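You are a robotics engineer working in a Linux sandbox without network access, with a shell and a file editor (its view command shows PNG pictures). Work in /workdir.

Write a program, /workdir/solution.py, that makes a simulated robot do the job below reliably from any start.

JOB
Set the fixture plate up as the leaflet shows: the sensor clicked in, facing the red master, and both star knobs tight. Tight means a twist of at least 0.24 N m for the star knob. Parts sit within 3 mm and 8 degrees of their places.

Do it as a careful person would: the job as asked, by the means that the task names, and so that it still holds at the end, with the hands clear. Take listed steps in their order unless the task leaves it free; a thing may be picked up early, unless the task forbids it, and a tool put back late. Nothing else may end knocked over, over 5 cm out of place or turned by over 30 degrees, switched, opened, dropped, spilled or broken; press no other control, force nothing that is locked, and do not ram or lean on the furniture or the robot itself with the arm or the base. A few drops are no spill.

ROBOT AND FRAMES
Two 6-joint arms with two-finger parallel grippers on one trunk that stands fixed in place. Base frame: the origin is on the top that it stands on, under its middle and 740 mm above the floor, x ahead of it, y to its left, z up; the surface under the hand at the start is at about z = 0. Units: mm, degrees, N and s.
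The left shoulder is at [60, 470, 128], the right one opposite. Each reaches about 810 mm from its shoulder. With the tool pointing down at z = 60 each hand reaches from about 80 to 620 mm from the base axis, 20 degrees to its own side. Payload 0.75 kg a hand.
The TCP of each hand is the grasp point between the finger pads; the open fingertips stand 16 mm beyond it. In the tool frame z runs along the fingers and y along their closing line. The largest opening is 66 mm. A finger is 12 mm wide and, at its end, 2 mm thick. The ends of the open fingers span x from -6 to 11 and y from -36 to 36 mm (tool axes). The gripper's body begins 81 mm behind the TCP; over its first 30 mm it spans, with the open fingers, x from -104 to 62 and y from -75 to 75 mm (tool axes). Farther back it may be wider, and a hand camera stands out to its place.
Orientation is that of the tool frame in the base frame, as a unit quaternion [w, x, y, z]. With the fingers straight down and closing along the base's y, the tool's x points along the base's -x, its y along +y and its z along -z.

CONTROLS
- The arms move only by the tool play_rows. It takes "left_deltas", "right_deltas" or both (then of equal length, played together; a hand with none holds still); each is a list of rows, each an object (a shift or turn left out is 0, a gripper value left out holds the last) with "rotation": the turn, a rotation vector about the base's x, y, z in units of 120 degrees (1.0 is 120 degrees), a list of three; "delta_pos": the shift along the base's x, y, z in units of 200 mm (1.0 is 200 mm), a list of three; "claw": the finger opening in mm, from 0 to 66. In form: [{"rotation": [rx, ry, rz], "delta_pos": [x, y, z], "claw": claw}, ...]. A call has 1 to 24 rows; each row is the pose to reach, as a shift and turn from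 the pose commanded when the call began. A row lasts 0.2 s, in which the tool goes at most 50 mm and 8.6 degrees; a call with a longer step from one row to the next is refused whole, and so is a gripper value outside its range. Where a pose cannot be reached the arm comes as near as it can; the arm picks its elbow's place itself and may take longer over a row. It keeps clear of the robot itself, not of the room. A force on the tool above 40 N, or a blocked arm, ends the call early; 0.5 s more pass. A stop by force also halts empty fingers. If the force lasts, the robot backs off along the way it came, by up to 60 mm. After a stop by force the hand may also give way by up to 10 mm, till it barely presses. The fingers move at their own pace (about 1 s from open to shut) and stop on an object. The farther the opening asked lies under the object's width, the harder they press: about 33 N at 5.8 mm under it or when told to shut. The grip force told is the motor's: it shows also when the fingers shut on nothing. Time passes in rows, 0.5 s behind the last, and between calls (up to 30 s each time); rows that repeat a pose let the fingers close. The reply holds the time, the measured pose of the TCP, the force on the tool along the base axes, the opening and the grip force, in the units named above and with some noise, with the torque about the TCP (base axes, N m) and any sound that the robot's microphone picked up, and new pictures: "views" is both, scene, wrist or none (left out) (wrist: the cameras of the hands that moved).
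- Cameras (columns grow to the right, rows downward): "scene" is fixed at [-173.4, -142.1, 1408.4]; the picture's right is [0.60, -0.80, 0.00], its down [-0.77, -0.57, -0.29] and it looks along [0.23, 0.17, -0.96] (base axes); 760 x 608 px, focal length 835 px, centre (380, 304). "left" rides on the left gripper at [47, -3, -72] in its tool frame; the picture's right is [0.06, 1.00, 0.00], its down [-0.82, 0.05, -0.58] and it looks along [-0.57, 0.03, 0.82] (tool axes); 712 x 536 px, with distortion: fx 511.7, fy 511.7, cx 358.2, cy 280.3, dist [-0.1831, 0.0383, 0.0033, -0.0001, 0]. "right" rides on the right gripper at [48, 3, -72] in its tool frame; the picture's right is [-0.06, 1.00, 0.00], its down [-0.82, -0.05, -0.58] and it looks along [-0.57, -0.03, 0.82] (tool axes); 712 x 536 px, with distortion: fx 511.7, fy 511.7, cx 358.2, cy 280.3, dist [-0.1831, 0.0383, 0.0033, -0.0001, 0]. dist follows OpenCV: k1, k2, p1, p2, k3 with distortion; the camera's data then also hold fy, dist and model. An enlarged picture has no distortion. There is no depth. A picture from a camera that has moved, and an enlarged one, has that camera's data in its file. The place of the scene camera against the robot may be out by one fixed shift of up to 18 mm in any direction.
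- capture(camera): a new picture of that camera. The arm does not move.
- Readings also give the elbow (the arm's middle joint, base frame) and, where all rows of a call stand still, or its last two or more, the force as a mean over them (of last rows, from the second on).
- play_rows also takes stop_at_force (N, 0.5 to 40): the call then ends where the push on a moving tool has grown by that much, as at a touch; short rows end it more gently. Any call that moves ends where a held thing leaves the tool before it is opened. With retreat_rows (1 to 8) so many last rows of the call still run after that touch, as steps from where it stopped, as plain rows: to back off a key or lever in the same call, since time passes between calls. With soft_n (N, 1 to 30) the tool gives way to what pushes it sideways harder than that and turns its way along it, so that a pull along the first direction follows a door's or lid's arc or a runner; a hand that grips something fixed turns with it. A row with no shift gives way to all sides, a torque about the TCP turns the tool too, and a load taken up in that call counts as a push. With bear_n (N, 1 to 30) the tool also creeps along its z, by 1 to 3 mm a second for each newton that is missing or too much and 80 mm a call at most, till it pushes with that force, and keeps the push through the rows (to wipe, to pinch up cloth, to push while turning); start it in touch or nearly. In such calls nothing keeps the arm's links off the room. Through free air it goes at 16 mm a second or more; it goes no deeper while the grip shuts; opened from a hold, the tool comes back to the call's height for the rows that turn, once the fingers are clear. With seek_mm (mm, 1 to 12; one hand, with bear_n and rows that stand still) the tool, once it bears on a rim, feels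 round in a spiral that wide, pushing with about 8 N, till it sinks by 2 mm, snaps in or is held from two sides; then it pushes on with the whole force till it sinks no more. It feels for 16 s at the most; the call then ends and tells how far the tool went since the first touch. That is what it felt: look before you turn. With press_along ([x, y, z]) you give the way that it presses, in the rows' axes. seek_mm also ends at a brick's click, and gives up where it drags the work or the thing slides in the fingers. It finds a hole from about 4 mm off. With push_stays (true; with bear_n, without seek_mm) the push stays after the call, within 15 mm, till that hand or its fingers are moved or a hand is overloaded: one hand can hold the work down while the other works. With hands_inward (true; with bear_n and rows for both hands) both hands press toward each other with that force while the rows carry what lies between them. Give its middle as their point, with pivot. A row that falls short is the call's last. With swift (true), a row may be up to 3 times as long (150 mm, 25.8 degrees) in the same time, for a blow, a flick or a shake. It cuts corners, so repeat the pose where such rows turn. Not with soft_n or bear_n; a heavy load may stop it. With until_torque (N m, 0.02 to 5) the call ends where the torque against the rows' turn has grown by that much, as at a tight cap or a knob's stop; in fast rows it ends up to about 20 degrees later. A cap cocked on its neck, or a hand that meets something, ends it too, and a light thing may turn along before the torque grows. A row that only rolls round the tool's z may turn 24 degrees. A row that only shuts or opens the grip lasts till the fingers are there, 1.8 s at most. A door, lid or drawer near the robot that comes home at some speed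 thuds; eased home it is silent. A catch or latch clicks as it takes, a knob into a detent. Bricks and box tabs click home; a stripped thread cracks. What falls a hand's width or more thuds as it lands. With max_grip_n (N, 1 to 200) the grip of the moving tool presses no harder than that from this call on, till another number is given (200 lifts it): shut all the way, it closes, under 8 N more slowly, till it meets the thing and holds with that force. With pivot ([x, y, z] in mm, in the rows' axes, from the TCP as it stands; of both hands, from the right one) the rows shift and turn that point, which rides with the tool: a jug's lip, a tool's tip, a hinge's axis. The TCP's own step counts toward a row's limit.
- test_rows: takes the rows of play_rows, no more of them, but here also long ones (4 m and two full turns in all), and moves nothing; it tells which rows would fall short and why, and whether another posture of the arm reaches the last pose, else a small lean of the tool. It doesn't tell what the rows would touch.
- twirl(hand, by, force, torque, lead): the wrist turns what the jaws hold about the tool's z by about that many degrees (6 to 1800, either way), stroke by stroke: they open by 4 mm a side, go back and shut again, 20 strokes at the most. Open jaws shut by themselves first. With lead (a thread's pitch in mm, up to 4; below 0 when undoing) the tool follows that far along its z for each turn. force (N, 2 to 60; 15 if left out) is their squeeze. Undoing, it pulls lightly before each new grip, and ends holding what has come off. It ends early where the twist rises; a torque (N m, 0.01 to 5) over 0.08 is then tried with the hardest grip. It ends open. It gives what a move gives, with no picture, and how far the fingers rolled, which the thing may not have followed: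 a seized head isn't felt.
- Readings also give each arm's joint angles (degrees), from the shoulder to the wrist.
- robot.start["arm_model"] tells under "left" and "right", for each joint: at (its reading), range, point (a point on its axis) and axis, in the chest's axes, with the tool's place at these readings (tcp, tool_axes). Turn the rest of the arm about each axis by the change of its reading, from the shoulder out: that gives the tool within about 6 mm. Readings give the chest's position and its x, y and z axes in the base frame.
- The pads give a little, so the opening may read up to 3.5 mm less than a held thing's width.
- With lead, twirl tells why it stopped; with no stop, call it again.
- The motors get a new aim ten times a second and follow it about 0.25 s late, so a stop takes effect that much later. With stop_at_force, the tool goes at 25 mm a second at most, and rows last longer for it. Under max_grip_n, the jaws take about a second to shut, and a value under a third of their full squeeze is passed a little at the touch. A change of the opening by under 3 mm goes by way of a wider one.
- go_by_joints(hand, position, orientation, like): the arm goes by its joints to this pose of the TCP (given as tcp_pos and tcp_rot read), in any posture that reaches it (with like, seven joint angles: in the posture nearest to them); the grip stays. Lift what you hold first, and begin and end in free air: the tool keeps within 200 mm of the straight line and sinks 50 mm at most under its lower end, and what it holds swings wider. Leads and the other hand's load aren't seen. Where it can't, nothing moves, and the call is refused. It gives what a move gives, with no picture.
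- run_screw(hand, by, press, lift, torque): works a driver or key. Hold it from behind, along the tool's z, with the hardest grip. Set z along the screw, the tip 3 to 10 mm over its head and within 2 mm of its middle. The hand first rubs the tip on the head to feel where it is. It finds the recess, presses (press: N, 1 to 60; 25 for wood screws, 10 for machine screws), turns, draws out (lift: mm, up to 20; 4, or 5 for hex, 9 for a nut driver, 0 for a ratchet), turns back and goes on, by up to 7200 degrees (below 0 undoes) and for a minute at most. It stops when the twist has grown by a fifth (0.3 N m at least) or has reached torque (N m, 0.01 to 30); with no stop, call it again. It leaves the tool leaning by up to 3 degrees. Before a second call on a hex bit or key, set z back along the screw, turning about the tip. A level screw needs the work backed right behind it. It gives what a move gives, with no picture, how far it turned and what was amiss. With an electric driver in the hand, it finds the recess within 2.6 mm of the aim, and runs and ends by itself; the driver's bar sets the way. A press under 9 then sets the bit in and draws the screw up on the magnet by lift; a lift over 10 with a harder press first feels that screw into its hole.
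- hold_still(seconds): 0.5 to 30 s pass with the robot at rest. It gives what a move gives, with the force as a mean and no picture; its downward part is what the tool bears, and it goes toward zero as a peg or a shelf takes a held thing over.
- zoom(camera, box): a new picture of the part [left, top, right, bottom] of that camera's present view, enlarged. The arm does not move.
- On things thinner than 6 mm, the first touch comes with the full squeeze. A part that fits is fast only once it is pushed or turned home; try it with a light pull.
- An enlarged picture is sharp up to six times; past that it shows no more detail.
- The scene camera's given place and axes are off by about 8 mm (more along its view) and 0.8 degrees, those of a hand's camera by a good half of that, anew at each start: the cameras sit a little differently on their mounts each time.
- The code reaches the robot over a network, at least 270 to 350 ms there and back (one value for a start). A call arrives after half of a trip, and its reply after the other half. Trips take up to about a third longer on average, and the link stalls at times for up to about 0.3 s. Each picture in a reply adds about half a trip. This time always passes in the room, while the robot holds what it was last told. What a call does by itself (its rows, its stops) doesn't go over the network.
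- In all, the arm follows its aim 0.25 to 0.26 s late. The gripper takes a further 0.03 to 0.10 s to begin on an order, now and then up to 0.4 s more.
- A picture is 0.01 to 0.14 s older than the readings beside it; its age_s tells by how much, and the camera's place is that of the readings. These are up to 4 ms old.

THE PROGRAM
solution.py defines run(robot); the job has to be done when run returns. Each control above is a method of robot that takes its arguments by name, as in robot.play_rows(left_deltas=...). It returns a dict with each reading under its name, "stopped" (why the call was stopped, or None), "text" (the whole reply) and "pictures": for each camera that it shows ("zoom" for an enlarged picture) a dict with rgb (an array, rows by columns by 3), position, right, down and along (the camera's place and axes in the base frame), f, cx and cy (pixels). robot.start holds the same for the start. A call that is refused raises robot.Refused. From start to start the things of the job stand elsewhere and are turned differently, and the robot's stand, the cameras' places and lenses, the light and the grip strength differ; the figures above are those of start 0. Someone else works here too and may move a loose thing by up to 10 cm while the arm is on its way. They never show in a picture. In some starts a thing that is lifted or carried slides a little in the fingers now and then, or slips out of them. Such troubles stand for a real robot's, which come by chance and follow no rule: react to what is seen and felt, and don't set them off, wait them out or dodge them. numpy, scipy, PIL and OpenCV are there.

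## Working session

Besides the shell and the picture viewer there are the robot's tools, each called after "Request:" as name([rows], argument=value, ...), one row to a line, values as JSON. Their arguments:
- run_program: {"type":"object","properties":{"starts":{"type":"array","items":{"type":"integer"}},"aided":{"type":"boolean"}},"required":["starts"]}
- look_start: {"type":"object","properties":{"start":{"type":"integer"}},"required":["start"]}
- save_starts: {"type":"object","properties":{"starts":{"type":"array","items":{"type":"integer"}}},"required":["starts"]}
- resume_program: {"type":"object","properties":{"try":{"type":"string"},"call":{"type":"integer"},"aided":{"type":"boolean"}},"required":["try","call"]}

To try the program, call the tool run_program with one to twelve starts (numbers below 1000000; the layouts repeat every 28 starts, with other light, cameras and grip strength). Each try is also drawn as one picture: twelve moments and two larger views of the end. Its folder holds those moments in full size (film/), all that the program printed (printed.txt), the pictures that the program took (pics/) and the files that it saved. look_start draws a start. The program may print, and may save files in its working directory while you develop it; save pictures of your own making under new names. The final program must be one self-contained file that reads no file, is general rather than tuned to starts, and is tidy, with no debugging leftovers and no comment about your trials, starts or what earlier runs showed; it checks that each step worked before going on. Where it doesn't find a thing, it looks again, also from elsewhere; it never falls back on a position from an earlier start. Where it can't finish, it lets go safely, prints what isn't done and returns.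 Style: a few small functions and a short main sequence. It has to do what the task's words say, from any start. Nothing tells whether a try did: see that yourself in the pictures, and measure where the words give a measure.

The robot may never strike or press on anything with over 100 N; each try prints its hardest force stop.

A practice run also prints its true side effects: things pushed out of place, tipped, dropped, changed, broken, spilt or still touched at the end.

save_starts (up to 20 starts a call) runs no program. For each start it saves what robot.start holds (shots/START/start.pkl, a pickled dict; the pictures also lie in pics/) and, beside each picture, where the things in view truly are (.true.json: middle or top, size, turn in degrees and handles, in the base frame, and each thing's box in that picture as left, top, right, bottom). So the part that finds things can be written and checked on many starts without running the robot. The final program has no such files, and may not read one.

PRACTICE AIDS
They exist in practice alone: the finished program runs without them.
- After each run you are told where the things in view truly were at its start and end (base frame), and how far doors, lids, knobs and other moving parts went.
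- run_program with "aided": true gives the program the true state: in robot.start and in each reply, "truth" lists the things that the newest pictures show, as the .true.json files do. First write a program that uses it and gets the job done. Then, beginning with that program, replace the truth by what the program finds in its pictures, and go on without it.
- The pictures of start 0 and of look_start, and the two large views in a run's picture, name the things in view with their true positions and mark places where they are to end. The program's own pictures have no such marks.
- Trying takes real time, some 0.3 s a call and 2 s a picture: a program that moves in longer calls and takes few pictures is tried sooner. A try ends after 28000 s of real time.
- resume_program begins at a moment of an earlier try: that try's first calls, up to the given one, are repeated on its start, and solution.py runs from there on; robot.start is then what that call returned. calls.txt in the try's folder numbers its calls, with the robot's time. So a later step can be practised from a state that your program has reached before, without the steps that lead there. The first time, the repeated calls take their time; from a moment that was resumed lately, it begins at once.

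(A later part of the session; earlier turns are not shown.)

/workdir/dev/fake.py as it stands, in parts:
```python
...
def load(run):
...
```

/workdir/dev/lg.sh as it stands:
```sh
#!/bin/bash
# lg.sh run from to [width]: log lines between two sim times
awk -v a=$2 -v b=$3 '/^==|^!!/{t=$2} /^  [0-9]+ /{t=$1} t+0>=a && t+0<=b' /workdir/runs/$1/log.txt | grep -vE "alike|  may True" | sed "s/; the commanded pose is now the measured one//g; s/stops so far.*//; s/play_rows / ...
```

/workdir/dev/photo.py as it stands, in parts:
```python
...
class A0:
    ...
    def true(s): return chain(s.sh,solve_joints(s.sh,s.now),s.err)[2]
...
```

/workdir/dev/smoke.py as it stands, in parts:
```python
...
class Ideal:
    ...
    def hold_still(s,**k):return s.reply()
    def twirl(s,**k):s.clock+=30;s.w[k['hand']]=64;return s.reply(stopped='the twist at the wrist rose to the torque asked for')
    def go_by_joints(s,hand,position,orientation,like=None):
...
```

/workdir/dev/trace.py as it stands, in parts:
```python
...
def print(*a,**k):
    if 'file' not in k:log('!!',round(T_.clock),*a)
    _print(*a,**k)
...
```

Request:
run_program(starts=[112,113,114,115,116,119,121,122,123,124,127,128])

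```text
start 112: the program ran to its end; ended at 1824 s after 921 calls; force stops 0; side effects: none; picture: runs/024_start112/film.png
truly, at the start (base frame, mm): rest pin middle [171.0, 34.0, 12.0], turned 150.0 degrees; rest pin middle [300.0, 328.0, 12.0], turned -37.0 degrees; rest pin middle [421.0, 122.0, 12.0], turned 123.0 degrees; heel post middle [144.0, 332.0, 27.0], turned -8.0 degrees; heel post middle [217.0, 62.0, 27.0], turned 45.0 degrees; orange corner locator middle [365.0, 232.0, 12.0], turned -130.0 degrees; blue corner locator middle [437.0, -42.0, 12.0], turned -150.0 degrees; blue corner locator middle [403.0, 315.0, 12.0], turned 99.0 degrees; blue corner locator middle [470.0, 85.0, 12.0], turned -4.0 degrees; sensor holder middle [219.0, 493.0, 14.0], turned 94.0 degrees; setting master middle [224.0, -361.0, 26.0], turned 18.0 degrees; clamp strap middle [197.0, -159.0, 6.0], turned -86.0 degrees; clamp strap middle [92.0, -111.0, 6.0], turned -46.0 degrees; part sensor middle [252.0, 429.0, 21.0], turned -165.0 degrees; star knob middle [267.0, -183.0, 13.0], turned 6.0 degrees; star knob middle [480.0, -255.0, 13.0], turned 180.0 degrees
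truly, at the end (base frame, mm): heel post middle [300.0, -102.0, 48.0], turned -170.0 degrees; heel post middle [300.0, 102.0, 48.0], turned 132.0 degrees; orange corner locator middle [263.0, 52.0, 44.0], turned -89.0 degrees; blue corner locator middle [263.0, -52.0, 44.0], turned 0.0 degrees; blue corner locator middle [337.0, -52.0, 44.0], turned 90.0 degrees; blue corner locator middle [337.0, 52.0, 44.0], turned 180.0 degrees; sensor holder middle [362.0, 0.0, 46.0], turned -91.0 degrees; setting master middle [300.0, -1.0, 70.0], turned -90.0 degrees; clamp strap middle [300.0, -73.0, 70.0], turned 90.0 degrees; clamp strap middle [299.0, 74.0, 70.0], turned -93.0 degrees; part sensor middle [362.0, 0.0, 59.0], turned -90.0 degrees; star knob middle [300.0, -72.0, 88.0], turned -131.0 degrees; star knob middle [300.0, 72.0, 89.0], turned 159.0 degrees; pin rack middle [230.0, 290.0, 9.0], turned -90.0 degrees
Step 2: the orange corner locator is not seen where it was.
Step 2: the blue corner locator lies otherwise than it seemed.
Step 2: the blue corner locator lies otherwise than it seemed.
The fixture is set up.

start 113: the program ran to its end; ended at 1920 s after 903 calls; force stops 0; side effects: none; picture: runs/024_start113/film.png
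truly, at the start (base frame, mm): rest pin middle [312.0, 152.0, 12.0], turned -72.0 degrees; rest pin middle [302.0, 235.0, 12.0], turned -27.0 degrees; rest pin middle [311.0, 114.0, 12.0], turned 123.0 degrees; heel post middle [176.0, 192.0, 27.0], turned -150.0 degrees; heel post middle [407.0, 317.0, 27.0], turned -117.0 degrees; orange corner locator middle [358.0, 203.0, 12.0], turned -88.0 degrees; blue corner locator middle [430.0, 171.0, 12.0], turned 92.0 degrees; blue corner locator middle [173.0, 301.0, 12.0], turned 97.0 degrees; blue corner locator middle [161.0, -57.0, 12.0], turned -136.0 degrees; sensor holder middle [250.0, 368.0, 14.0], turned 128.0 degrees; setting master middle [351.0, -465.0, 26.0], turned -40.0 degrees; clamp strap middle [249.0, -324.0, 6.0], turned -92.0 degrees; clamp strap middle [152.0, -265.0, 6.0], turned -50.0 degrees; part sensor middle [145.0, 99.0, 21.0], turned -124.0 degrees; star knob middle [194.0, -191.0, 13.0], turned -70.0 degrees; star knob middle [391.0, -249.0, 13.0], turned -28.0 degrees
truly, at the end (base frame, mm): heel post middle [300.0, 2.0, 48.0], turned -63.0 degrees; heel post middle [300.0, -202.0, 48.0], turned -30.0 degrees; orange corner locator middle [263.0, -49.0, 44.0], turned -91.0 degrees; blue corner locator middle [337.0, -48.0, 44.0], turned -180.0 degrees; blue corner locator middle [337.0, -152.0, 44.0], turned 91.0 degrees; blue corner locator middle [264.0, -152.0, 44.0], turned 0.0 degrees; sensor holder middle [362.0, -100.0, 46.0], turned -90.0 degrees; setting master middle [300.0, -100.0, 70.0], turned -89.0 degrees; clamp strap middle [300.0, -26.0, 70.0], turned -90.0 degrees; clamp strap middle [301.0, -173.0, 70.0], turned 90.0 degrees; part sensor middle [362.0, -100.0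, 59.0], turned -90.0 degrees; star knob middle [300.0, -172.0, 88.0], turned 94.0 degrees; star knob middle [300.0, -28.0, 88.0], turned 51.0 degrees; pin rack middle [230.0, 190.0, 9.0], turned -90.0 degrees
The fixture is set up.

start 114: the program ran to its end; ended at 1779 s after 878 calls; force stops 0; side effects: none; picture: runs/024_start114/film.png
truly, at the start (base frame, mm): rest pin middle [214.0, 24.0, 12.0], turned 87.0 degrees; rest pin middle [276.0, 403.0, 12.0], turned 21.0 degrees; rest pin middle [314.0, 355.0, 12.0], turned 103.0 degrees; heel post middle [342.0, 424.0, 27.0], turned 159.0 degrees; heel post middle [395.0, 217.0, 27.0], turned 71.0 degrees; orange corner locator middle [109.0, 360.0, 12.0], turned 180.0 degrees; blue corner locator middle [80.0, 211.0, 12.0], turned 129.0 degrees; blue corner locator middle [110.0, 28.0, 12.0], turned -149.0 degrees; blue corner locator middle [405.0, 359.0, 12.0], turned 54.0 degrees; sensor holder middle [441.0, 256.0, 14.0], turned 179.0 degrees; setting master middle [68.0, -308.0, 26.0], turned 0.0 degrees; clamp strap middle [164.0, -207.0, 6.0], turned -142.0 degrees; clamp strap middle [445.0, -348.0, 6.0], turned -90.0 degrees; part sensor middle [427.0, -44.0, 21.0], turned -132.0 degrees; star knob middle [361.0, -179.0, 13.0], turned -130.0 degrees; star knob middle [413.0, 64.0, 13.0], turned 169.0 degrees
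truly, at the end (base frame, mm): heel post middle [300.0, 102.0, 48.0], turned -108.0 degrees; heel post middle [300.0, -102.0, 48.0], turned 112.0 degrees; orange corner locator middle [263.0, 52.0, 44.0], turned -89.0 degrees; blue corner locator middle [337.0, 52.0, 44.0], turned 180.0 degrees; blue corner locator middle [264.0, -52.0, 44.0], turned 0.0 degrees; blue corner locator middle [337.0, -52.0, 44.0], turned 90.0 degrees; sensor holder middle [362.0, 0.0, 46.0], turned -90.0 degrees; setting master middle [301.0, 1.0, 70.0], turned -90.0 degrees; clamp strap middle [300.0, -74.0, 70.0], turned 88.0 degrees; clamp strap middle [300.0, 74.0, 70.0], turned -90.0 degrees; part sensor middle [362.0, 0.0, 59.0], turned -90.0 degrees; star knob middle [300.0, -72.0, 88.0], turned 110.0 degrees; star knob middle [300.0, 72.0, 88.0], turned -71.0 degrees; pin rack middle [230.0, 290.0, 9.0], turned -90.0 degrees
Step 2: the orange corner locator has slid too far in the fingers.
Step 2: the orange corner locator does not sit in the fingers as it was taken.
The fixture is set up.

start 115: the program ran to its end; ended at 2027 s after 956 calls; force stops 0; side effects: none; picture: runs/024_start115/film.png
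truly, at the start (base frame, mm): rest pin middle [409.0, 198.0, 12.0], turned -130.0 degrees; rest pin middle [192.0, 488.0, 12.0], turned -101.0 degrees; rest pin middle [153.0, 55.0, 12.0], turned -104.0 degrees; heel post middle [242.0, 211.0, 12.0], turned 7.0 degrees; heel post middle [205.0, 112.0, 27.0], turned 118.0 degrees; orange corner locator middle [105.0, 78.0, 12.0], turned -142.0 degrees; blue corner locator middle [459.0, 5.0, 12.0], turned 124.0 degrees; blue corner locator middle [342.0, 323.0, 12.0], turned 137.0 degrees; blue corner locator middle [405.0, 483.0, 12.0], turned 119.0 degrees; sensor holder middle [76.0, 325.0, 14.0], turned -33.0 degrees; setting master middle [523.0, -201.0, 26.0], turned 144.0 degrees; clamp strap middle [268.0, -131.0, 6.0], turned 6.0 degrees; clamp strap middle [223.0, -319.0, 6.0], turned -96.0 degrees; part sensor middle [294.0, 210.0, 21.0], turned -95.0 degrees; star knob middle [394.0, -151.0, 13.0], turned 51.0 degrees; star knob middle [26.0, -238.0, 13.0], turned -101.0 degrees
truly, at the end (base frame, mm): heel post middle [300.0, -52.0, 48.0], turned 117.0 degrees; heel post middle [300.0, 152.0, 48.0], turned -138.0 degrees; orange corner locator middle [263.0, 102.0, 44.0], turned -89.0 degrees; blue corner locator middle [337.0, 102.0, 44.0], turned -180.0 degrees; blue corner locator middle [337.0, -2.0, 44.0], turned 90.0 degrees; blue corner locator middle [263.0, -2.0, 44.0], turned 0.0 degrees; sensor holder middle [362.0, 50.0, 46.0], turned -90.0 degrees; setting master middle [301.0, 51.0, 70.0], turned -90.0 degrees; clamp strap middle [301.0, -24.0, 70.0], turned 88.0 degrees; clamp strap middle [299.0, 123.0, 70.0], turned -91.0 degrees; part sensor middle [362.0, 50.0, 59.0], turned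 -90.0 degrees; star knob middle [300.0, -22.0, 88.0], turned -28.0 degrees; star knob middle [300.0, 122.0, 88.0], turned -10.0 degrees; pin rack middle [241.0, 341.0, 9.0], turned -87.0 degrees
The fixture is set up.

start 116: the program ran to its end; ended at 1856 s after 904 calls; force stops 0; side effects: none; picture: runs/024_start116/film.png
truly, at the start (base frame, mm): rest pin middle [267.0, 113.0, 12.0], turned 128.0 degrees; rest pin middle [76.0, -30.0, 12.0], turned 32.0 degrees; rest pin middle [166.0, -63.0, 12.0], turned 66.0 degrees; heel post middle [45.0, 251.0, 27.0], turned 55.0 degrees; heel post middle [29.0, 116.0, 27.0], turned -128.0 degrees; orange corner locator middle [140.0, 87.0, 12.0], turned -129.0 degrees; blue corner locator middle [254.0, 254.0, 12.0], turned 117.0 degrees; blue corner locator middle [345.0, 345.0, 12.0], turned -9.0 degrees; blue corner locator middle [250.0, 188.0, 12.0], turned -174.0 degrees; sensor holder middle [385.0, 195.0, 14.0], turned 97.0 degrees; setting master middle [367.0, -376.0, 26.0], turned -61.0 degrees; clamp strap middle [103.0, -160.0, 6.0], turned -105.0 degrees; clamp strap middle [377.0, -193.0, 6.0], turned -115.0 degrees; part sensor middle [469.0, 292.0, 21.0], turned 115.0 degrees; star knob middle [-5.0, -186.0, 13.0], turned 156.0 degrees; leaflet middle [548.0, -3.0, 133.0], turned -85.0 degrees
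truly, at the end (base frame, mm): heel post middle [250.0, -152.0, 48.0], turned 129.0 degrees; heel post middle [250.0, 52.0, 48.0], turned 102.0 degrees; orange corner locator middle [214.0, 2.0, 44.0], turned -91.0 degrees; blue corner locator middle [286.0, -102.0, 44.0], turned 90.0 degrees; blue corner locator middle [213.0, -102.0, 44.0], turned 0.0 degrees; blue corner locator middle [287.0, 1.0, 44.0], turned 180.0 degrees; sensor holder middle [312.0, -50.0, 46.0], turned -90.0 degrees; setting master middle [250.0, -50.0, 70.0], turned -90.0 degrees; clamp strap middle [250.0, 23.0, 70.0], turned -91.0 degrees; clamp strap middle [250.0, -123.0, 70.0], turned 90.0 degrees; part sensor middle [312.0, -50.0, 59.0], turned -90.0 degrees; star knob middle [250.0, 22.0, 88.0], turned -8.0 degrees; star knob middle [250.0, -122.0, 88.0], turned -16.0 degrees; pin rack middle [180.0, 240.0, 9.0], turned -90.0 degrees
Looking round: the right arm finds no way to [-79. -22. 272.].
Looking round: the right arm finds no way to [ 358. -417.  288.].
Step 8: the fingers miss the star knob on its stud.
The fixture is set up.

start 119: the program ran to its end; ended at 1696 s after 868 calls; force stops 0; side effects: none; picture: runs/024_start119/film.png
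truly, at the start (base frame, mm): rest pin middle [430.0, 320.0, 12.0], turned 154.0 degrees; rest pin middle [268.0, 187.0, 12.0], turned 15.0 degrees; rest pin middle [355.0, 448.0, 12.0], turned 172.0 degrees; heel post middle [216.0, 65.0, 27.0], turned 180.0 degrees; heel post middle [209.0, 144.0, 27.0], turned 160.0 degrees; orange corner locator middle [130.0, 122.0, 12.0], turned -48.0 degrees; blue corner locator middle [129.0, 27.0, 12.0], turned 97.0 degrees; blue corner locator middle [274.0, 433.0, 12.0], turned -61.0 degrees; sensor holder middle [320.0, 343.0, 14.0], turned -157.0 degrees; setting master middle [478.0, -282.0, 26.0], turned -76.0 degrees; clamp strap middle [114.0, -263.0, 6.0], turned -173.0 degrees; clamp strap middle [432.0, 95.0, 6.0], turned 51.0 degrees; part sensor middle [211.0, -12.0, 21.0], turned 132.0 degrees; star knob middle [198.0, -312.0, 13.0], turned -137.0 degrees; star knob middle [298.0, -248.0, 13.0], turned 88.0 degrees; pin rack middle [230.0, 290.0, 9.0], turned -90.0 degrees
truly, at the end (base frame, mm): heel post middle [300.0, 102.0, 48.0], turned 91.0 degrees; heel post middle [300.0, -102.0, 48.0], turned -105.0 degrees; orange corner locator middle [264.0, 52.0, 44.0], turned -89.0 degrees; blue corner locator middle [263.0, -51.0, 44.0], turned 0.0 degrees; blue corner locator middle [337.0, 52.0, 44.0], turned -180.0 degrees; blue corner locator middle [337.0, -52.0, 44.0], turned 90.0 degrees; sensor holder middle [362.0, 0.0, 46.0], turned -90.0 degrees; setting master middle [301.0, 1.0, 70.0], turned -90.0 degrees; clamp strap middle [300.0, -73.0, 70.0], turned 89.0 degrees; clamp strap middle [300.0, 74.0, 70.0], turned -90.0 degrees; part sensor middle [362.0, 0.0, 59.0], turned -90.0 degrees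; star knob middle [300.0, 72.0, 88.0], turned -72.0 degrees; star knob middle [300.0, -72.0, 88.0], turned -79.0 degrees; pin rack middle [230.0, 290.0, 9.0], turned -90.0 degrees
The fixture is set up.

start 121: the program ran to its end; ended at 1706 s after 825 calls; force stops 0; side effects: none; picture: runs/024_start121/film.png
truly, at the start (base frame, mm): rest pin middle [82.0, 338.0, 12.0], turned 99.0 degrees; rest pin middle [376.0, 234.0, 12.0], turned 93.0 degrees; rest pin middle [118.0, 310.0, 12.0], turned 6.0 degrees; heel post middle [417.0, 326.0, 27.0], turned -80.0 degrees; heel post middle [218.0, 57.0, 27.0], turned 45.0 degrees; orange corner locator middle [55.0, 220.0, 12.0], turned -142.0 degrees; blue corner locator middle [330.0, 215.0, 12.0], turned 179.0 degrees; blue corner locator middle [418.0, 168.0, 12.0], turned -152.0 degrees; blue corner locator middle [300.0, 336.0, 12.0], turned 60.0 degrees; sensor holder middle [438.0, -52.0, 14.0], turned -16.0 degrees; setting master middle [215.0, -379.0, 26.0], turned -130.0 degrees; clamp strap middle [129.0, 18.0, 6.0], turned -129.0 degrees; clamp strap middle [404.0, -249.0, 6.0], turned 58.0 degrees; part sensor middle [124.0, 142.0, 21.0], turned 102.0 degrees; star knob middle [455.0, -110.0, 13.0], turned 59.0 degrees; star knob middle [260.0, -219.0, 13.0], turned 89.0 degrees
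truly, at the end (base frame, mm): heel post middle [300.0, 102.0, 48.0], turned 3.0 degrees; heel post middle [300.0, -102.0, 48.0], turned 135.0 degrees; orange corner locator middle [263.0, 51.0, 44.0], turned -91.0 degrees; blue corner locator middle [337.0, 52.0, 44.0], turned -180.0 degrees; blue corner locator middle [263.0, -52.0, 44.0], turned 0.0 degrees; blue corner locator middle [337.0, -52.0, 44.0], turned 90.0 degrees; sensor holder middle [362.0, 0.0, 46.0], turned -90.0 degrees; setting master middle [299.0, -1.0, 70.0], turned -90.0 degrees; clamp strap middle [301.0, -73.0, 70.0], turned 89.0 degrees; clamp strap middle [301.0, 75.0, 70.0], turned -90.0 degrees; part sensor middle [362.0, 0.0, 59.0], turned -90.0 degrees; star knob middle [300.0, -72.0, 88.0], turned -131.0 degrees; star knob middle [300.0, 72.0, 88.0], turned 154.0 degrees; pin rack middle [230.0, 290.0, 9.0], turned -90.0 degrees
The fixture is set up.

start 122: the program ran to its end; ended at 1768 s after 849 calls; force stops 0; side effects: none; picture: runs/024_start122/film.png
truly, at the start (base frame, mm): rest pin middle [144.0, 301.0, 12.0], turned 74.0 degrees; rest pin middle [133.0, -38.0, 12.0], turned 105.0 degrees; rest pin middle [208.0, 147.0, 12.0], turned -16.0 degrees; heel post middle [488.0, 397.0, 27.0], turned 119.0 degrees; heel post middle [102.0, 75.0, 27.0], turned 102.0 degrees; orange corner locator middle [393.0, 225.0, 12.0], turned 90.0 degrees; blue corner locator middle [324.0, 186.0, 12.0], turned -42.0 degrees; blue corner locator middle [49.0, 166.0, 12.0], turned -136.0 degrees; blue corner locator middle [364.0, 500.0, 12.0], turned -142.0 degrees; sensor holder middle [313.0, 266.0, 14.0], turned -21.0 degrees; setting master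 middle [414.0, -255.0, 26.0], turned -171.0 degrees; clamp strap middle [268.0, -190.0, 6.0], turned 116.0 degrees; clamp strap middle [298.0, -359.0, 6.0], turned -88.0 degrees; part sensor middle [133.0, 239.0, 21.0], turned 158.0 degrees; star knob middle [94.0, -270.0, 13.0], turned 128.0 degrees; star knob middle [460.0, -39.0, 13.0], turned -22.0 degrees
truly, at the end (base frame, mm): heel post middle [300.0, 102.0, 48.0], turned -152.0 degrees; heel post middle [300.0, -102.0, 48.0], turned -164.0 degrees; orange corner locator middle [264.0, 52.0, 44.0], turned -89.0 degrees; blue corner locator middle [337.0, -52.0, 44.0], turned 90.0 degrees; blue corner locator middle [263.0, -52.0, 44.0], turned 0.0 degrees; blue corner locator middle [337.0, 52.0, 44.0], turned -180.0 degrees; sensor holder middle [362.0, 1.0, 46.0], turned -90.0 degrees; setting master middle [301.0, 1.0, 70.0], turned -90.0 degrees; clamp strap middle [300.0, -74.0, 70.0], turned 90.0 degrees; clamp strap middle [301.0, 75.0, 70.0], turned -90.0 degrees; part sensor middle [362.0, 1.0, 59.0], turned -90.0 degrees; star knob middle [300.0, -72.0, 88.0], turned -14.0 degrees; star knob middle [300.0, 72.0, 88.0], turned 39.0 degrees; pin rack middle [230.0, 290.0, 9.0], turned -90.0 degrees
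The fixture is set up.

start 123: the program ran to its end; ended at 1709 s after 814 calls; force stops 0; side effects: none; picture: runs/024_start123/film.png
truly, at the start (base frame, mm): rest pin middle [78.0, 236.0, 12.0], turned -87.0 degrees; rest pin middle [128.0, 79.0, 12.0], turned -177.0 degrees; rest pin middle [335.0, 586.0, 12.0], turned 24.0 degrees; heel post middle [68.0, 296.0, 27.0], turned 121.0 degrees; heel post middle [249.0, 476.0, 27.0], turned -29.0 degrees; orange corner locator middle [52.0, 97.0, 12.0], turned 98.0 degrees; blue corner locator middle [352.0, 209.0, 12.0], turned 125.0 degrees; blue corner locator middle [272.0, 413.0, 12.0], turned -34.0 degrees; blue corner locator middle [136.0, 207.0, 12.0], turned 142.0 degrees; sensor holder middle [350.0, 319.0, 14.0], turned 35.0 degrees; setting master middle [360.0, -116.0, 26.0], turned -103.0 degrees; clamp strap middle [129.0, -21.0, 6.0], turned 134.0 degrees; clamp strap middle [248.0, -108.0, 6.0], turned 87.0 degrees; part sensor middle [357.0, 69.0, 21.0], turned 96.0 degrees; star knob middle [150.0, -131.0, 13.0], turned -23.0 degrees; star knob middle [22.0, -202.0, 13.0], turned -158.0 degrees
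truly, at the end (base frame, mm): heel post middle [250.0, -2.0, 48.0], turned -61.0 degrees; heel post middle [250.0, 202.0, 48.0], turned 60.0 degrees; orange corner locator middle [214.0, 152.0, 44.0], turned -90.0 degrees; blue corner locator middle [287.0, 152.0, 44.0], turned 180.0 degrees; blue corner locator middle [214.0, 48.0, 44.0], turned 0.0 degrees; blue corner locator middle [287.0, 48.0, 44.0], turned 90.0 degrees; sensor holder middle [312.0, 100.0, 46.0], turned -90.0 degrees; setting master middle [251.0, 101.0, 70.0], turned -90.0 degrees; clamp strap middle [249.0, 174.0, 70.0], turned -90.0 degrees; clamp strap middle [250.0, 27.0, 70.0], turned 88.0 degrees; part sensor middle [312.0, 100.0, 59.0], turned -90.0 degrees; star knob middle [250.0, 172.0, 88.0], turned 50.0 degrees; star knob middle [250.0, 28.0, 88.0], turned 38.0 degrees; pin rack middle [180.0, 390.0, 9.0], turned -90.0 degrees; leaflet middle [555.0, 141.0, 133.0], turned -89.0 degrees
The fixture is set up.

start 124: the program ran to its end; ended at 1850 s after 904 calls; force stops 0; side effects: none; picture: runs/024_start124/film.png
truly, at the start (base frame, mm): rest pin middle [107.0, 286.0, 12.0], turned -176.0 degrees; rest pin middle [140.0, 53.0, 12.0], turned -121.0 degrees; rest pin middle [458.0, 340.0, 12.0], turned -110.0 degrees; heel post middle [289.0, 313.0, 27.0], turned -95.0 degrees; heel post middle [116.0, 172.0, 27.0], turned 126.0 degrees; orange corner locator middle [409.0, 1.0, 12.0], turned 102.0 degrees; blue corner locator middle [202.0, 112.0, 12.0], turned -143.0 degrees; blue corner locator middle [401.0, 470.0, 12.0], turned -26.0 degrees; blue corner locator middle [322.0, 208.0, 12.0], turned 86.0 degrees; sensor holder middle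 [397.0, 347.0, 14.0], turned 84.0 degrees; setting master middle [102.0, -247.0, 26.0], turned -93.0 degrees; clamp strap middle [175.0, -363.0, 6.0], turned -147.0 degrees; clamp strap middle [146.0, -20.0, 6.0], turned -48.0 degrees; part sensor middle [165.0, 309.0, 21.0], turned -131.0 degrees; star knob middle [261.0, -188.0, 13.0], turned -125.0 degrees; star knob middle [395.0, -165.0, 13.0], turned 6.0 degrees
truly, at the end (base frame, mm): heel post middle [300.0, -102.0, 48.0], turned -12.0 degrees; heel post middle [300.0, 102.0, 48.0], turned -148.0 degrees; orange corner locator middle [263.0, 52.0, 44.0], turned -88.0 degrees; blue corner locator middle [337.0, -52.0, 44.0], turned 90.0 degrees; blue corner locator middle [263.0, -52.0, 44.0], turned 0.0 degrees; blue corner locator middle [337.0, 52.0, 44.0], turned 180.0 degrees; sensor holder middle [362.0, 0.0, 46.0], turned -90.0 degrees; setting master middle [300.0, 1.0, 70.0], turned -90.0 degrees; clamp strap middle [300.0, 73.0, 70.0], turned -90.0 degrees; clamp strap middle [300.0, -73.0, 70.0], turned 90.0 degrees; part sensor middle [362.0, 0.0, 59.0], turned -90.0 degrees; star knob middle [300.0, 72.0, 88.0], turned -12.0 degrees; star knob middle [300.0, -72.0, 88.0], turned 164.0 degrees; pin rack middle [230.0, 290.0, 9.0], turned -90.0 degrees
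The fixture is set up.

start 127: the program ran to its end; ended at 1580 s after 787 calls; force stops 0; side effects: none; picture: runs/024_start127/film.png
truly, at the start (base frame, mm): rest pin middle [441.0, 441.0, 12.0], turned 179.0 degrees; rest pin middle [239.0, 324.0, 12.0], turned 151.0 degrees; rest pin middle [112.0, 283.0, 12.0], turned 179.0 degrees; heel post middle [258.0, 268.0, 27.0], turned 44.0 degrees; heel post middle [460.0, 341.0, 27.0], turned 100.0 degrees; orange corner locator middle [356.0, 231.0, 12.0], turned 120.0 degrees; blue corner locator middle [94.0, 147.0, 12.0], turned -96.0 degrees; blue corner locator middle [46.0, 287.0, 12.0], turned 69.0 degrees; blue corner locator middle [395.0, 341.0, 12.0], turned -109.0 degrees; sensor holder middle [372.0, 67.0, 14.0], turned -143.0 degrees; setting master middle [83.0, -295.0, 26.0], turned 49.0 degrees; clamp strap middle [138.0, -4.0, 6.0], turned 70.0 degrees; clamp strap middle [293.0, -153.0, 6.0], turned -91.0 degrees; part sensor middle [336.0, 435.0, 21.0], turned -111.0 degrees; star knob middle [207.0, -121.0, 13.0], turned -42.0 degrees; star knob middle [305.0, -276.0, 13.0], turned 126.0 degrees
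truly, at the end (base frame, mm): heel post middle [250.0, 152.0, 48.0], turned 135.0 degrees; heel post middle [250.0, -52.0, 48.0], turned 15.0 degrees; orange corner locator middle [214.0, 102.0, 44.0], turned -89.0 degrees; blue corner locator middle [213.0, -2.0, 44.0], turned 0.0 degrees; blue corner locator middle [287.0, -2.0, 44.0], turned 90.0 degrees; blue corner locator middle [287.0, 102.0, 44.0], turned 180.0 degrees; sensor holder middle [312.0, 50.0, 46.0], turned -90.0 degrees; setting master middle [250.0, 51.0, 70.0], turned -90.0 degrees; clamp strap middle [251.0, -23.0, 70.0], turned 90.0 degrees; clamp strap middle [251.0, 125.0, 70.0], turned -90.0 degrees; part sensor middle [312.0, 50.0, 59.0], turned -90.0 degrees; star knob middle [250.0, -22.0, 88.0], turned 103.0 degrees; star knob middle [250.0, 122.0, 88.0], turned -135.0 degrees; pin rack middle [180.0, 340.0, 9.0], turned -90.0 degrees
The fixture is set up.

start 128: the program ran to its end; ended at 1677 s after 797 calls; force stops 0; side effects: none; picture: runs/024_start128/film.png
truly, at the start (base frame, mm): rest pin middle [394.0, 164.0, 12.0], turned -12.0 degrees; rest pin middle [431.0, 180.0, 12.0], turned 50.0 degrees; heel post middle [367.0, 248.0, 27.0], turned -78.0 degrees; heel post middle [150.0, 167.0, 27.0], turned -127.0 degrees; orange corner locator middle [400.0, -133.0, 12.0], turned 151.0 degrees; blue corner locator middle [90.0, 12.0, 12.0], turned -95.0 degrees; blue corner locator middle [298.0, 457.0, 12.0], turned 136.0 degrees; blue corner locator middle [75.0, 250.0, 12.0], turned -37.0 degrees; sensor holder middle [320.0, 370.0, 14.0], turned 21.0 degrees; setting master middle [400.0, -265.0, 26.0], turned -112.0 degrees; clamp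 strap middle [408.0, -434.0, 6.0], turned 40.0 degrees; clamp strap middle [192.0, -286.0, 6.0], turned -7.0 degrees; part sensor middle [162.0, 324.0, 21.0], turned 93.0 degrees; star knob middle [168.0, -76.0, 13.0], turned 128.0 degrees; star knob middle [142.0, -177.0, 13.0], turned -97.0 degrees; pin rack middle [230.0, 290.0, 9.0], turned -90.0 degrees
truly, at the end (base frame, mm): heel post middle [300.0, -102.0, 48.0], turned 16.0 degrees; heel post middle [300.0, 102.0, 48.0], turned -31.0 degrees; orange corner locator middle [264.0, 51.0, 44.0], turned -90.0 degrees; blue corner locator middle [337.0, -52.0, 44.0], turned 90.0 degrees; blue corner locator middle [337.0, 51.0, 44.0], turned 180.0 degrees; blue corner locator middle [264.0, -52.0, 44.0], turned 0.0 degrees; sensor holder middle [362.0, 0.0, 46.0], turned -90.0 degrees; setting master middle [301.0, 0.0, 70.0], turned -90.0 degrees; clamp strap middle [300.0, 75.0, 70.0], turned -90.0 degrees; clamp strap middle [301.0, -73.0, 70.0], turned 90.0 degrees; part sensor middle [362.0, 0.0, 59.0], turned -90.0 degrees; star knob middle [300.0, 72.0, 88.0], turned -134.0 degrees; star knob middle [300.0, -72.0, 88.0], turned 109.0 degrees; pin rack middle [230.0, 290.0, 9.0], turned -90.0 degrees
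The fixture is set up.
```

```bash
cd /workdir && cp -r src tmp/src_v5 && grep -H "twirl" runs/024*/log.txt | sed -E "s/runs\/024_start//; s/\/log.txt: +/ /; s/twirl \{.*\} \[/[/; s/ F \[[^]]*\]//; s/'//g; s/fingers rolled/r/; s/the twist at the wrist rose to the torque asked for/TIGHT/g; s/\| stopped.*//; s/stops so far.*//" | cut -c1-130; grep -h "^end" runs/024*/log.txt | tr '\n' ';'; ls runs/024_start112 | grep -vE "^(v|s)[0-9]+" | tr '\n' ' '; grep -h withdraw runs/024*/log.txt | awk '{print int($2)}' | sort -n | uniq -c | tr '\n' ';'
```

```text
112 1519 [-1.4 -0.5 3.4] [-4.3 -0.9 -168.9] w 42.10 q6 19.71 TIGHT r: 324.0 | strokes: 4 
112 1745 [-0.3 -0.6 -2.7] [-0.1 1.7 154.6] w 64.40 q6 55.58 TIGHT r: 415.0 | strokes: 5 
112 1793 [0.6 -1.2 9.5] [2.7 -2.6 144.8] w 63.30 q6 64.87 TIGHT r: 284.0 | strokes: 5 
113 1666 [-0.1 -0.1 -9.7] [0.9 0.4 -132.3] w 66.00 q6 -15.43 TIGHT r: 304.0 | strokes: 4 
113 1688 [-4.7 0.6 3.3] [-2.8 0.5 -40.7] w 47.60 q6 -107.20 TIGHT r: 58.0 | strokes: 2 
113 1858 [-2.1 -0.3 -4.0] [-0.5 0.2 62.9] w 42.30 q6 148.87 None r: 540.0 | strokes: 6
113 1888 [1.4 -3.7 0.8] [0.2 -0.6 -71.0] w 42.80 q6 -77.24 TIGHT r: 119.0 | strokes: 3 
114 1520 [-0.5 0.2 0.6] [-1.6 0.8 -167.5] w 65.80 q6 21.00 TIGHT r: 321.0 | strokes: 4 
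114 1749 [3.2 3.4 0.5] [2.3 1.5 -155.0] w 65.90 q6 6.81 TIGHT r: 306.0 | strokes: 6 
115 1676 [-0.9 -0.5 -10.2] [-3.0 -5.1 -149.9] w 65.40 q6 -0.03 TIGHT r: 323.0 | strokes: 4 
115 1774 [-0.5 -1.1 -6.9] [5.7 0.5 117.3] w 65.70 q6 92.42 TIGHT r: 274.0 | strokes: 5 
115 1996 [0.5 -2.0 0.6] [-1.0 0.6 -168.5] w 63.60 q6 19.92 TIGHT r: 321.0 | strokes: 4 
116 1661 twirl {by: 540, lead: 1.25, torque: 0.35} w 43.10 q6 -119.28 TIGHT r: 6.0 | strokes: 2 
116 1825 [-1.4 -1.1 -1.8] [-0.2 -0.5 -166.3] w 42.90 q6 20.89 TIGHT r: 322.0 | strokes: 4 
119 1445 [-0.5 -0.8 2.6] [0.6 -0.4 -166.4] w 64.60 q6 20.56 TIGHT r: 321.0 | strokes: 4 
119 1661 [-0.1 -1.1 0.7] [0.2 0.6 167.9] w 42.70 q6 43.21 TIGHT r: 339.0 | strokes: 5 
121 1452 [-1.7 -0.3 1.9] [0.7 -0.2 -173.8] w 63.80 q6 24.85 TIGHT r: 321.0 | strokes: 4 
121 1672 [-0.5 -0.8 0.8] [-1.6 -0.2 -121.2] w 64.10 q6 -25.62 TIGHT r: 349.0 | strokes: 4 
122 1465 [-0.2 -0.1 2.8] [2.8 1.6 168.9] w 43.10 q6 44.32 TIGHT r: 346.0 | strokes: 5 
122 1718 [-1.0 0.4 -3.8] [0.6 -1.2 -177.9] w 65.90 q6 27.13 TIGHT r: 326.0 | strokes: 4 
122 1742 [-0.9 0.1 4.3] [-0.5 0.0 -4.0] w 42.60 q6 -146.51 TIGHT r: 0.0 | strokes: 2 
123 1395 [-0.3 -0.5 -12.9] [1.7 -0.8 -142.9] w 65.50 q6 -1.94 TIGHT r: 324.0 | strokes: 4 
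123 1422 [-1.2 -1.0 0.8] [0.4 -1.0 -2.2] w 44.20 q6 -142.63 TIGHT r: 37.0 | strokes: 2 
123 1621 [0.5 -0.6 -2.9] [1.1 -2.3 -177.6] w 42.10 q6 30.33 None r: 540.0 | strokes: 4
123 1658 [0.4 0.0 -0.3] [0.4 -1.4 -168.5] w 42.60 q6 21.43 TIGHT r: 400.0 | strokes: 4 
124 1597 [0.7 1.0 3.9] [1.4 -0.4 -169.1] w 65.80 q6 19.92 TIGHT r: 325.0 | strokes: 4 
124 1816 [-0.9 2.5 4.6] [-1.7 1.2 -169.1] w 42.30 q6 20.72 TIGHT r: 325.0 | strokes: 4 
127 1330 [-1.2 0.5 6.6] [2.4 0.3 64.1] w 65.60 q6 147.54 TIGHT r: 319.0 | strokes: 4 
127 1540 [1.7 -0.4 -2.2] [-0.6 -1.2 71.3] w 43.20 q6 141.60 TIGHT r: 337.0 | strokes: 4 
128 1462 [0.5 0.0 1.1] [0.1 -1.5 79.6] w 42.50 q6 134.18 TIGHT r: 318.0 | strokes: 4 
128 1631 [-2.0 -0.2 2.6] [-0.8 -0.8 81.0] w 63.60 q6 132.98 TIGHT r: 318.0 | strokes: 4 
end 1823 s sim 874 calls 2660 s real 241 cpu;end 1920 s sim 894 calls 2607 s real 235 cpu;end 1778 s sim 858 calls 2616 s real 256 cpu;end 2027 s sim 919 calls 2812 s real 264 cpu;end 1856 s sim 896 calls 2657 s real 319 cpu;end 1695 s sim 855 calls 2458 s real 226 cpu;end 1706 s sim 818 calls 2416 s real 202 cpu;end 1767 s sim 842 calls 2579 s real 220 cpu;end 1709 s sim 807 calls 2479 s real 220 cpu;end 1850 s sim 893 calls 2583 s real 216 cpu;end 1579 s sim 779 calls 2342 s real 200 cpu;end 1677 s sim 791 calls 2430 s real 220 cpu;calls.txt film film.png log.txt pics printed.txt solution.py views.pkl views2.pkl      67 1;    173 2;    114 3;     56 4;     18 5;      3 6;      1 7;      1 10;      1 11;
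```

```bash
cd /workdir && grep -E "^(==|!!)" runs/024_start116/log.txt | cut -c1-130 | tail -5; dev/lg.sh 024_start116 1400 1700 150 | grep -vE "sight|took|plate_in" | head -60
```

```text
== 1448 star knob right final 0.05 [-2.7 -188.0 0.0] 0 > [249.7 22.8 76.0] 0 tilt 0 0 w 28
!! 1549 Step 8: the fingers miss the star knob on its stud.
== 1567 star knob left final 0.11 [250.0 24.4 84.1] 1 > [249.7 22.8 76.0] 0 tilt 1 0 w 28
== 1676 star knob right final 0.56 [222.1 -407.1 0.0] 0 > [251.4 -121.2 76.0] 0 tilt 0 0 w 28
!! 1856 The fixture is set up.
  1428 {bear_n: 4} [0.0 -0.5 5.1] [1.1 -0.7 0.0] F [1.0 0.5 1.1] w 21.50 q6 149.09
  1430 {bear_n: 12} [0.2 0.7 -0.5] [1.6 -1.0 0.0] F [0.0 -1.7 8.9] w 21.50 q6 149.15
  withdraw 2.30 [0.6 0.8 0.6]
  check_seated 0.85 146 [0.5 0.8 0.1] [0.0 0.2 -0.3] #88
check 0.00/0 0.00/0 0.00/0 0.82/322 0.77/359 0.75/358 0.76/358 0.72/442 0.76/40 0.69/32 0.75/479 0.74/476 0.75/454
== 1448 star knob right final 0.05 [-2.7 -188.0 0.0] 0 > [249.7 22.8 76.0] 0 tilt 0 0 w 28
  creep [-0.0 0.0 -0.3] [-0.1 0.0 -0.0]
  withdraw 3.40 [-0.5 -0.0 -0.1]
  measure_load 0.57 63 [1.1 0.9 -1.3] [0.4 -0.8 -0.1] #91
  creep [0.2 -0.1 -1.8] [0.7 0.1 -0.1]
  1502 {bear_n: 4} [0.2 -0.2 7.6] [1.0 -0.1 -0.1] F [3.3 8.6 2.4] w 26.80 q6 -148.22
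  1506 {bear_n: 4, until_torque: 0.3} [0.8 -0.0 6.4] [2.6 0.8 60.7] F [1.5 3.5 8.6] w 26.80 q6 150.41
  1509 {bear_n: 4} [0.9 -0.0 6.5] [2.5 1.0 60.2] F [1.3 3.3 -5.1] w 26.80 q6 150.86
  1511 {max_grip_n: 200} [0.2 -0.7 6.4] [2.2 1.2 60.1] F [-2.5 -5.2 -2.4] w 43.90 q6 151.06
  creep [1.5 2.1 3.7] [1.4 -0.4 -0.0]
  1521 {max_grip_n: 12} [3.6 2.7 5.7] [1.7 -1.4 -0.7] F [0.0 -0.9 4.4] w 27.80 q6 -147.41
  1525 {until_torque: 0.2} [0.3 2.7 3.9] [2.2 1.6 60.3] F [1.0 -0.2 8.0] w 27.70 q6 150.88
  1527 {max_grip_n: 200} [0.0 2.3 3.9] [2.1 1.4 60.3] F [-2.5 -6.2 -1.4] w 44.60 q6 150.95
  short [-43.1 14.8 3.7] [0.6 1.3 5.1] [72.3 37.4 57.4 3.4 86.4 -145.4] 
  creep [-43.6 14.5 1.5] [0.5 1.4 5.1]
  1540 {max_grip_n: 12} [-33.4 16.5 8.3] [1.9 -0.4 1.7] F [2.4 6.8 -1.0] w 0.00 q6 -145.95
  1542 {max_grip_n: 200} [-41.9 20.0 8.4] [2.3 -0.1 2.6] F [-0.3 -0.4 -0.8] w 43.70 q6 -146.12
  withdraw 3.60 [-0.2 1.5 3.0]
!! 1549 Step 8: the fingers miss the star knob on its stud.
   lost? 0.69 254
   lost? 0.39 236
   lost? 0.43 224
   lost? 0.68 248
   lost? 0.70 254
   lost? 0.36 257
   lost? 0.48 224
   lost? 0.69 248
   lost? 0.69 254
   lost? 0.28 256
   lost? 0.43 224
   lost? 0.67 242
identify 3 1567 2 views 2 s knob[250.0 24.3 96.1]1
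== 1567 star knob left final 0.11 [250.0 24.4 84.1] 1 > [249.7 22.8 76.0] 0 tilt 1 0 w 28
  creep [0.7 0.0 -0.7] [-0.1 -0.0 0.1]
  1584 {max_grip_n: 200} F [0.0 -0.6 0.4] w 44.00 q6 23.71
  1590 {max_grip_n: 12} F [-0.7 1.0 -0.4] w 26.80 q6 -155.21
  1594 {until_torque: 0.2} F [-1.8 1.9 -0.5] w 25.80 q6 151.77
  1595 {max_grip_n: 200} F [0.7 1.4 -0.7] w 44.30 q6 152.11
  1601 {max_grip_n: 12} F [-0.5 3.0 -0.5] w 27.50 q6 -148.03
  1605 {until_torque: 0.2} F [-2.3 3.4 0.7] w 27.50 q6 151.78
  1606 {max_grip_n: 200} F [-1.8 5.6 -0.3] w 44.50 q6 151.89
  1613 {max_grip_n: 12} F [0.0 0.2 3.2] w 27.80 q6 -148.16
  1617 {until_torque: 0.2} F [-1.0 2.7 0.4] w 27.80 q6 152.02
  1618 {max_grip_n: 200} F [-0.7 0.2 0.3] w 44.40 q6 152.31
  1625 {max_grip_n: 12} F [1.3 -2.7 4.8] w 27.60 q6 -148.08
  1629 {until_torque: 0.2} F [-1.5 3.6 -0.2] w 27.60 q6 151.86
  1630 {max_grip_n: 200} F [-2.4 5.5 0.1] w 44.60 q6 152.35
  1637 {max_grip_n: 12} F [2.3 -4.2 2.7] w 27.40 q6 -147.83
  1640 {until_torque: 0.2} F [3.0 -3.8 3.3] w 27.80 q6 112.95 the torque grew by the amount asked the torque grew by the amount asked
  1642 {max_grip_n: 200} F [0.2 0.0 -0.1] w 43.50 q6 110.95
  creep [0.6 -0.4 -0.9] [-0.4 -0.1 0.1]
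  1661 twirl {by: 540, lead: 1.25, torque: 0.35} F [0.0 2.3 -0.4] w 43.10 q6 -119.28 the twist at the wrist rose to the torque asked for fingers rolle
  1662 {max_grip_n: 200} F [0.3 0.6 -1.4] w 43.10 q6 -119.28
  withdraw 1.50 [0.7 -0.5 -1.6]
  check_seated 0.52 97 [-0.1 0.5 -1.7] [0.8 0.1 -2.6] #96
```

View /workdir/runs/024_start112/film.png

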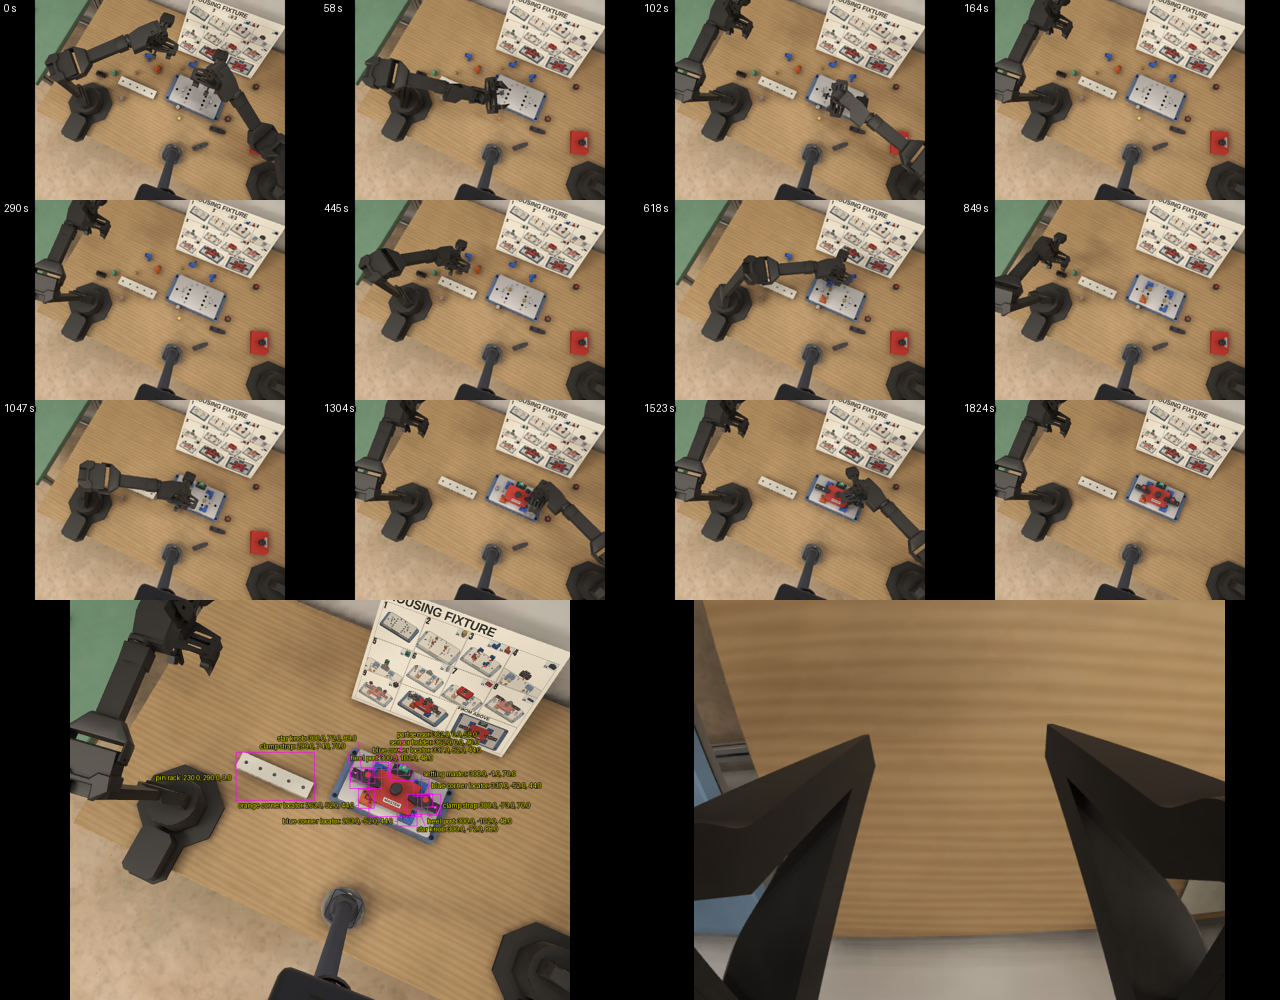

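```bash
cd /workdir && ls shots | head -3; python3 - <<'E'
import json,glob
f=sorted(glob.glob('/workdir/shots/*/pics/*scene.true.json'))[0]
D=json.load(open(f))
for t in (D if isinstance(D,list) else D.get('things',D)):
    if 'knob' in str(t):print(t)
E
grep -h "until_torque" runs/02[34]*/log.txt | grep -v "None $" | cut -c1-220 | head; grep -n "def roll" -A5 src/f_arm.py; dev/lg.sh 024_start112 1590 1800 150 | grep -E "torque|creep|bear"
```

```text
0
1
10
{'name': 'star knob', 'centre': [267.0, -183.0, 13.0], 'size': [32.0, 28.0, 25.0], 'yaw': 6.0, 'tilt': 0, 'foot_top_z': [0.0, 25.0], 'box': [537, 333, 557, 351]}
{'name': 'star knob', 'centre': [480.0, -255.0, 13.0], 'size': [32.0, 28.0, 25.0], 'yaw': 180.0, 'tilt': 0, 'foot_top_z': [0.0, 25.0], 'box': [636, 260, 656, 278]}
  1640 play_rows {'until_torque': 0.2} F [3.0 -3.8 3.3] w 27.80 q6 112.95 stopped in row 15 (left hand): the torque grew by the amount asked; the commanded pose is now the measured one stopped in row 15 (left hand): the 
107:    def roll(self, by, axis, **options):
108-        """Turns the wrist about an axis, as read. The same axis there and back keeps the tool from wandering."""
109-        angles = np.linspace(0, by, int(abs(by) / 20) + 2)[1:]
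110-        return self.play_readings([moved(self.read, spin=angle * axis) for angle in angles], **options)
111-
112-    def line(self, goal, step=40.0):
  1635 {bear_n: 4} [-0.2 0.2 8.6] [-1.0 -0.4 -0.0] F [1.1 -2.9 4.6] w 26.40 q6 -149.11
  1639 {bear_n: 4, until_torque: 0.3} [-0.8 -1.4 5.9] [-0.4 0.2 59.7] F [1.6 -4.7 7.3] w 25.30 q6 150.60
  1642 {bear_n: 4} [-0.7 -1.5 5.8] [-0.2 0.2 59.5] F [3.3 -4.4 -12.9] w 25.30 q6 150.73
  creep [2.4 0.9 -1.9] [-0.1 -0.0 1.0]
  1656 {until_torque: 0.2} [-0.2 -2.2 4.5] [2.1 -2.2 58.2] F [4.0 -5.8 0.6] w 25.80 q6 150.53
  creep [-0.5 -0.2 -1.7] [-0.3 -0.2 0.1]
  1669 {until_torque: 0.2} [0.3 -1.9 3.7] [1.9 -2.3 58.3] F [5.9 -6.1 0.0] w 25.80 q6 150.48
  1681 {until_torque: 0.2} [0.4 -2.3 5.4] [1.9 -2.3 58.5] F [4.5 -5.9 0.9] w 27.40 q6 150.25
  1693 {until_torque: 0.2} [0.5 -2.5 5.4] [2.0 -2.4 58.5] F [4.7 -5.2 -0.2] w 27.40 q6 150.19
  1745 twirl {by: 540, lead: 1.25, torque: 0.35} [-0.3 -0.6 -2.7] [-0.1 1.7 154.6] F [-2.1 2.3 -0.5] w 64.40 q6 55.58 the twist at the wrist rose to t
  creep [-0.2 2.4 -2.0] [0.0 -0.2 -0.1]
  1793 twirl {by: 540, lead: 1.25, torque: 0.35} [0.6 -1.2 9.5] [2.7 -2.6 144.8] F [0.2 1.0 -0.1] w 63.30 q6 64.87 the twist at the wrist rose to the 
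```

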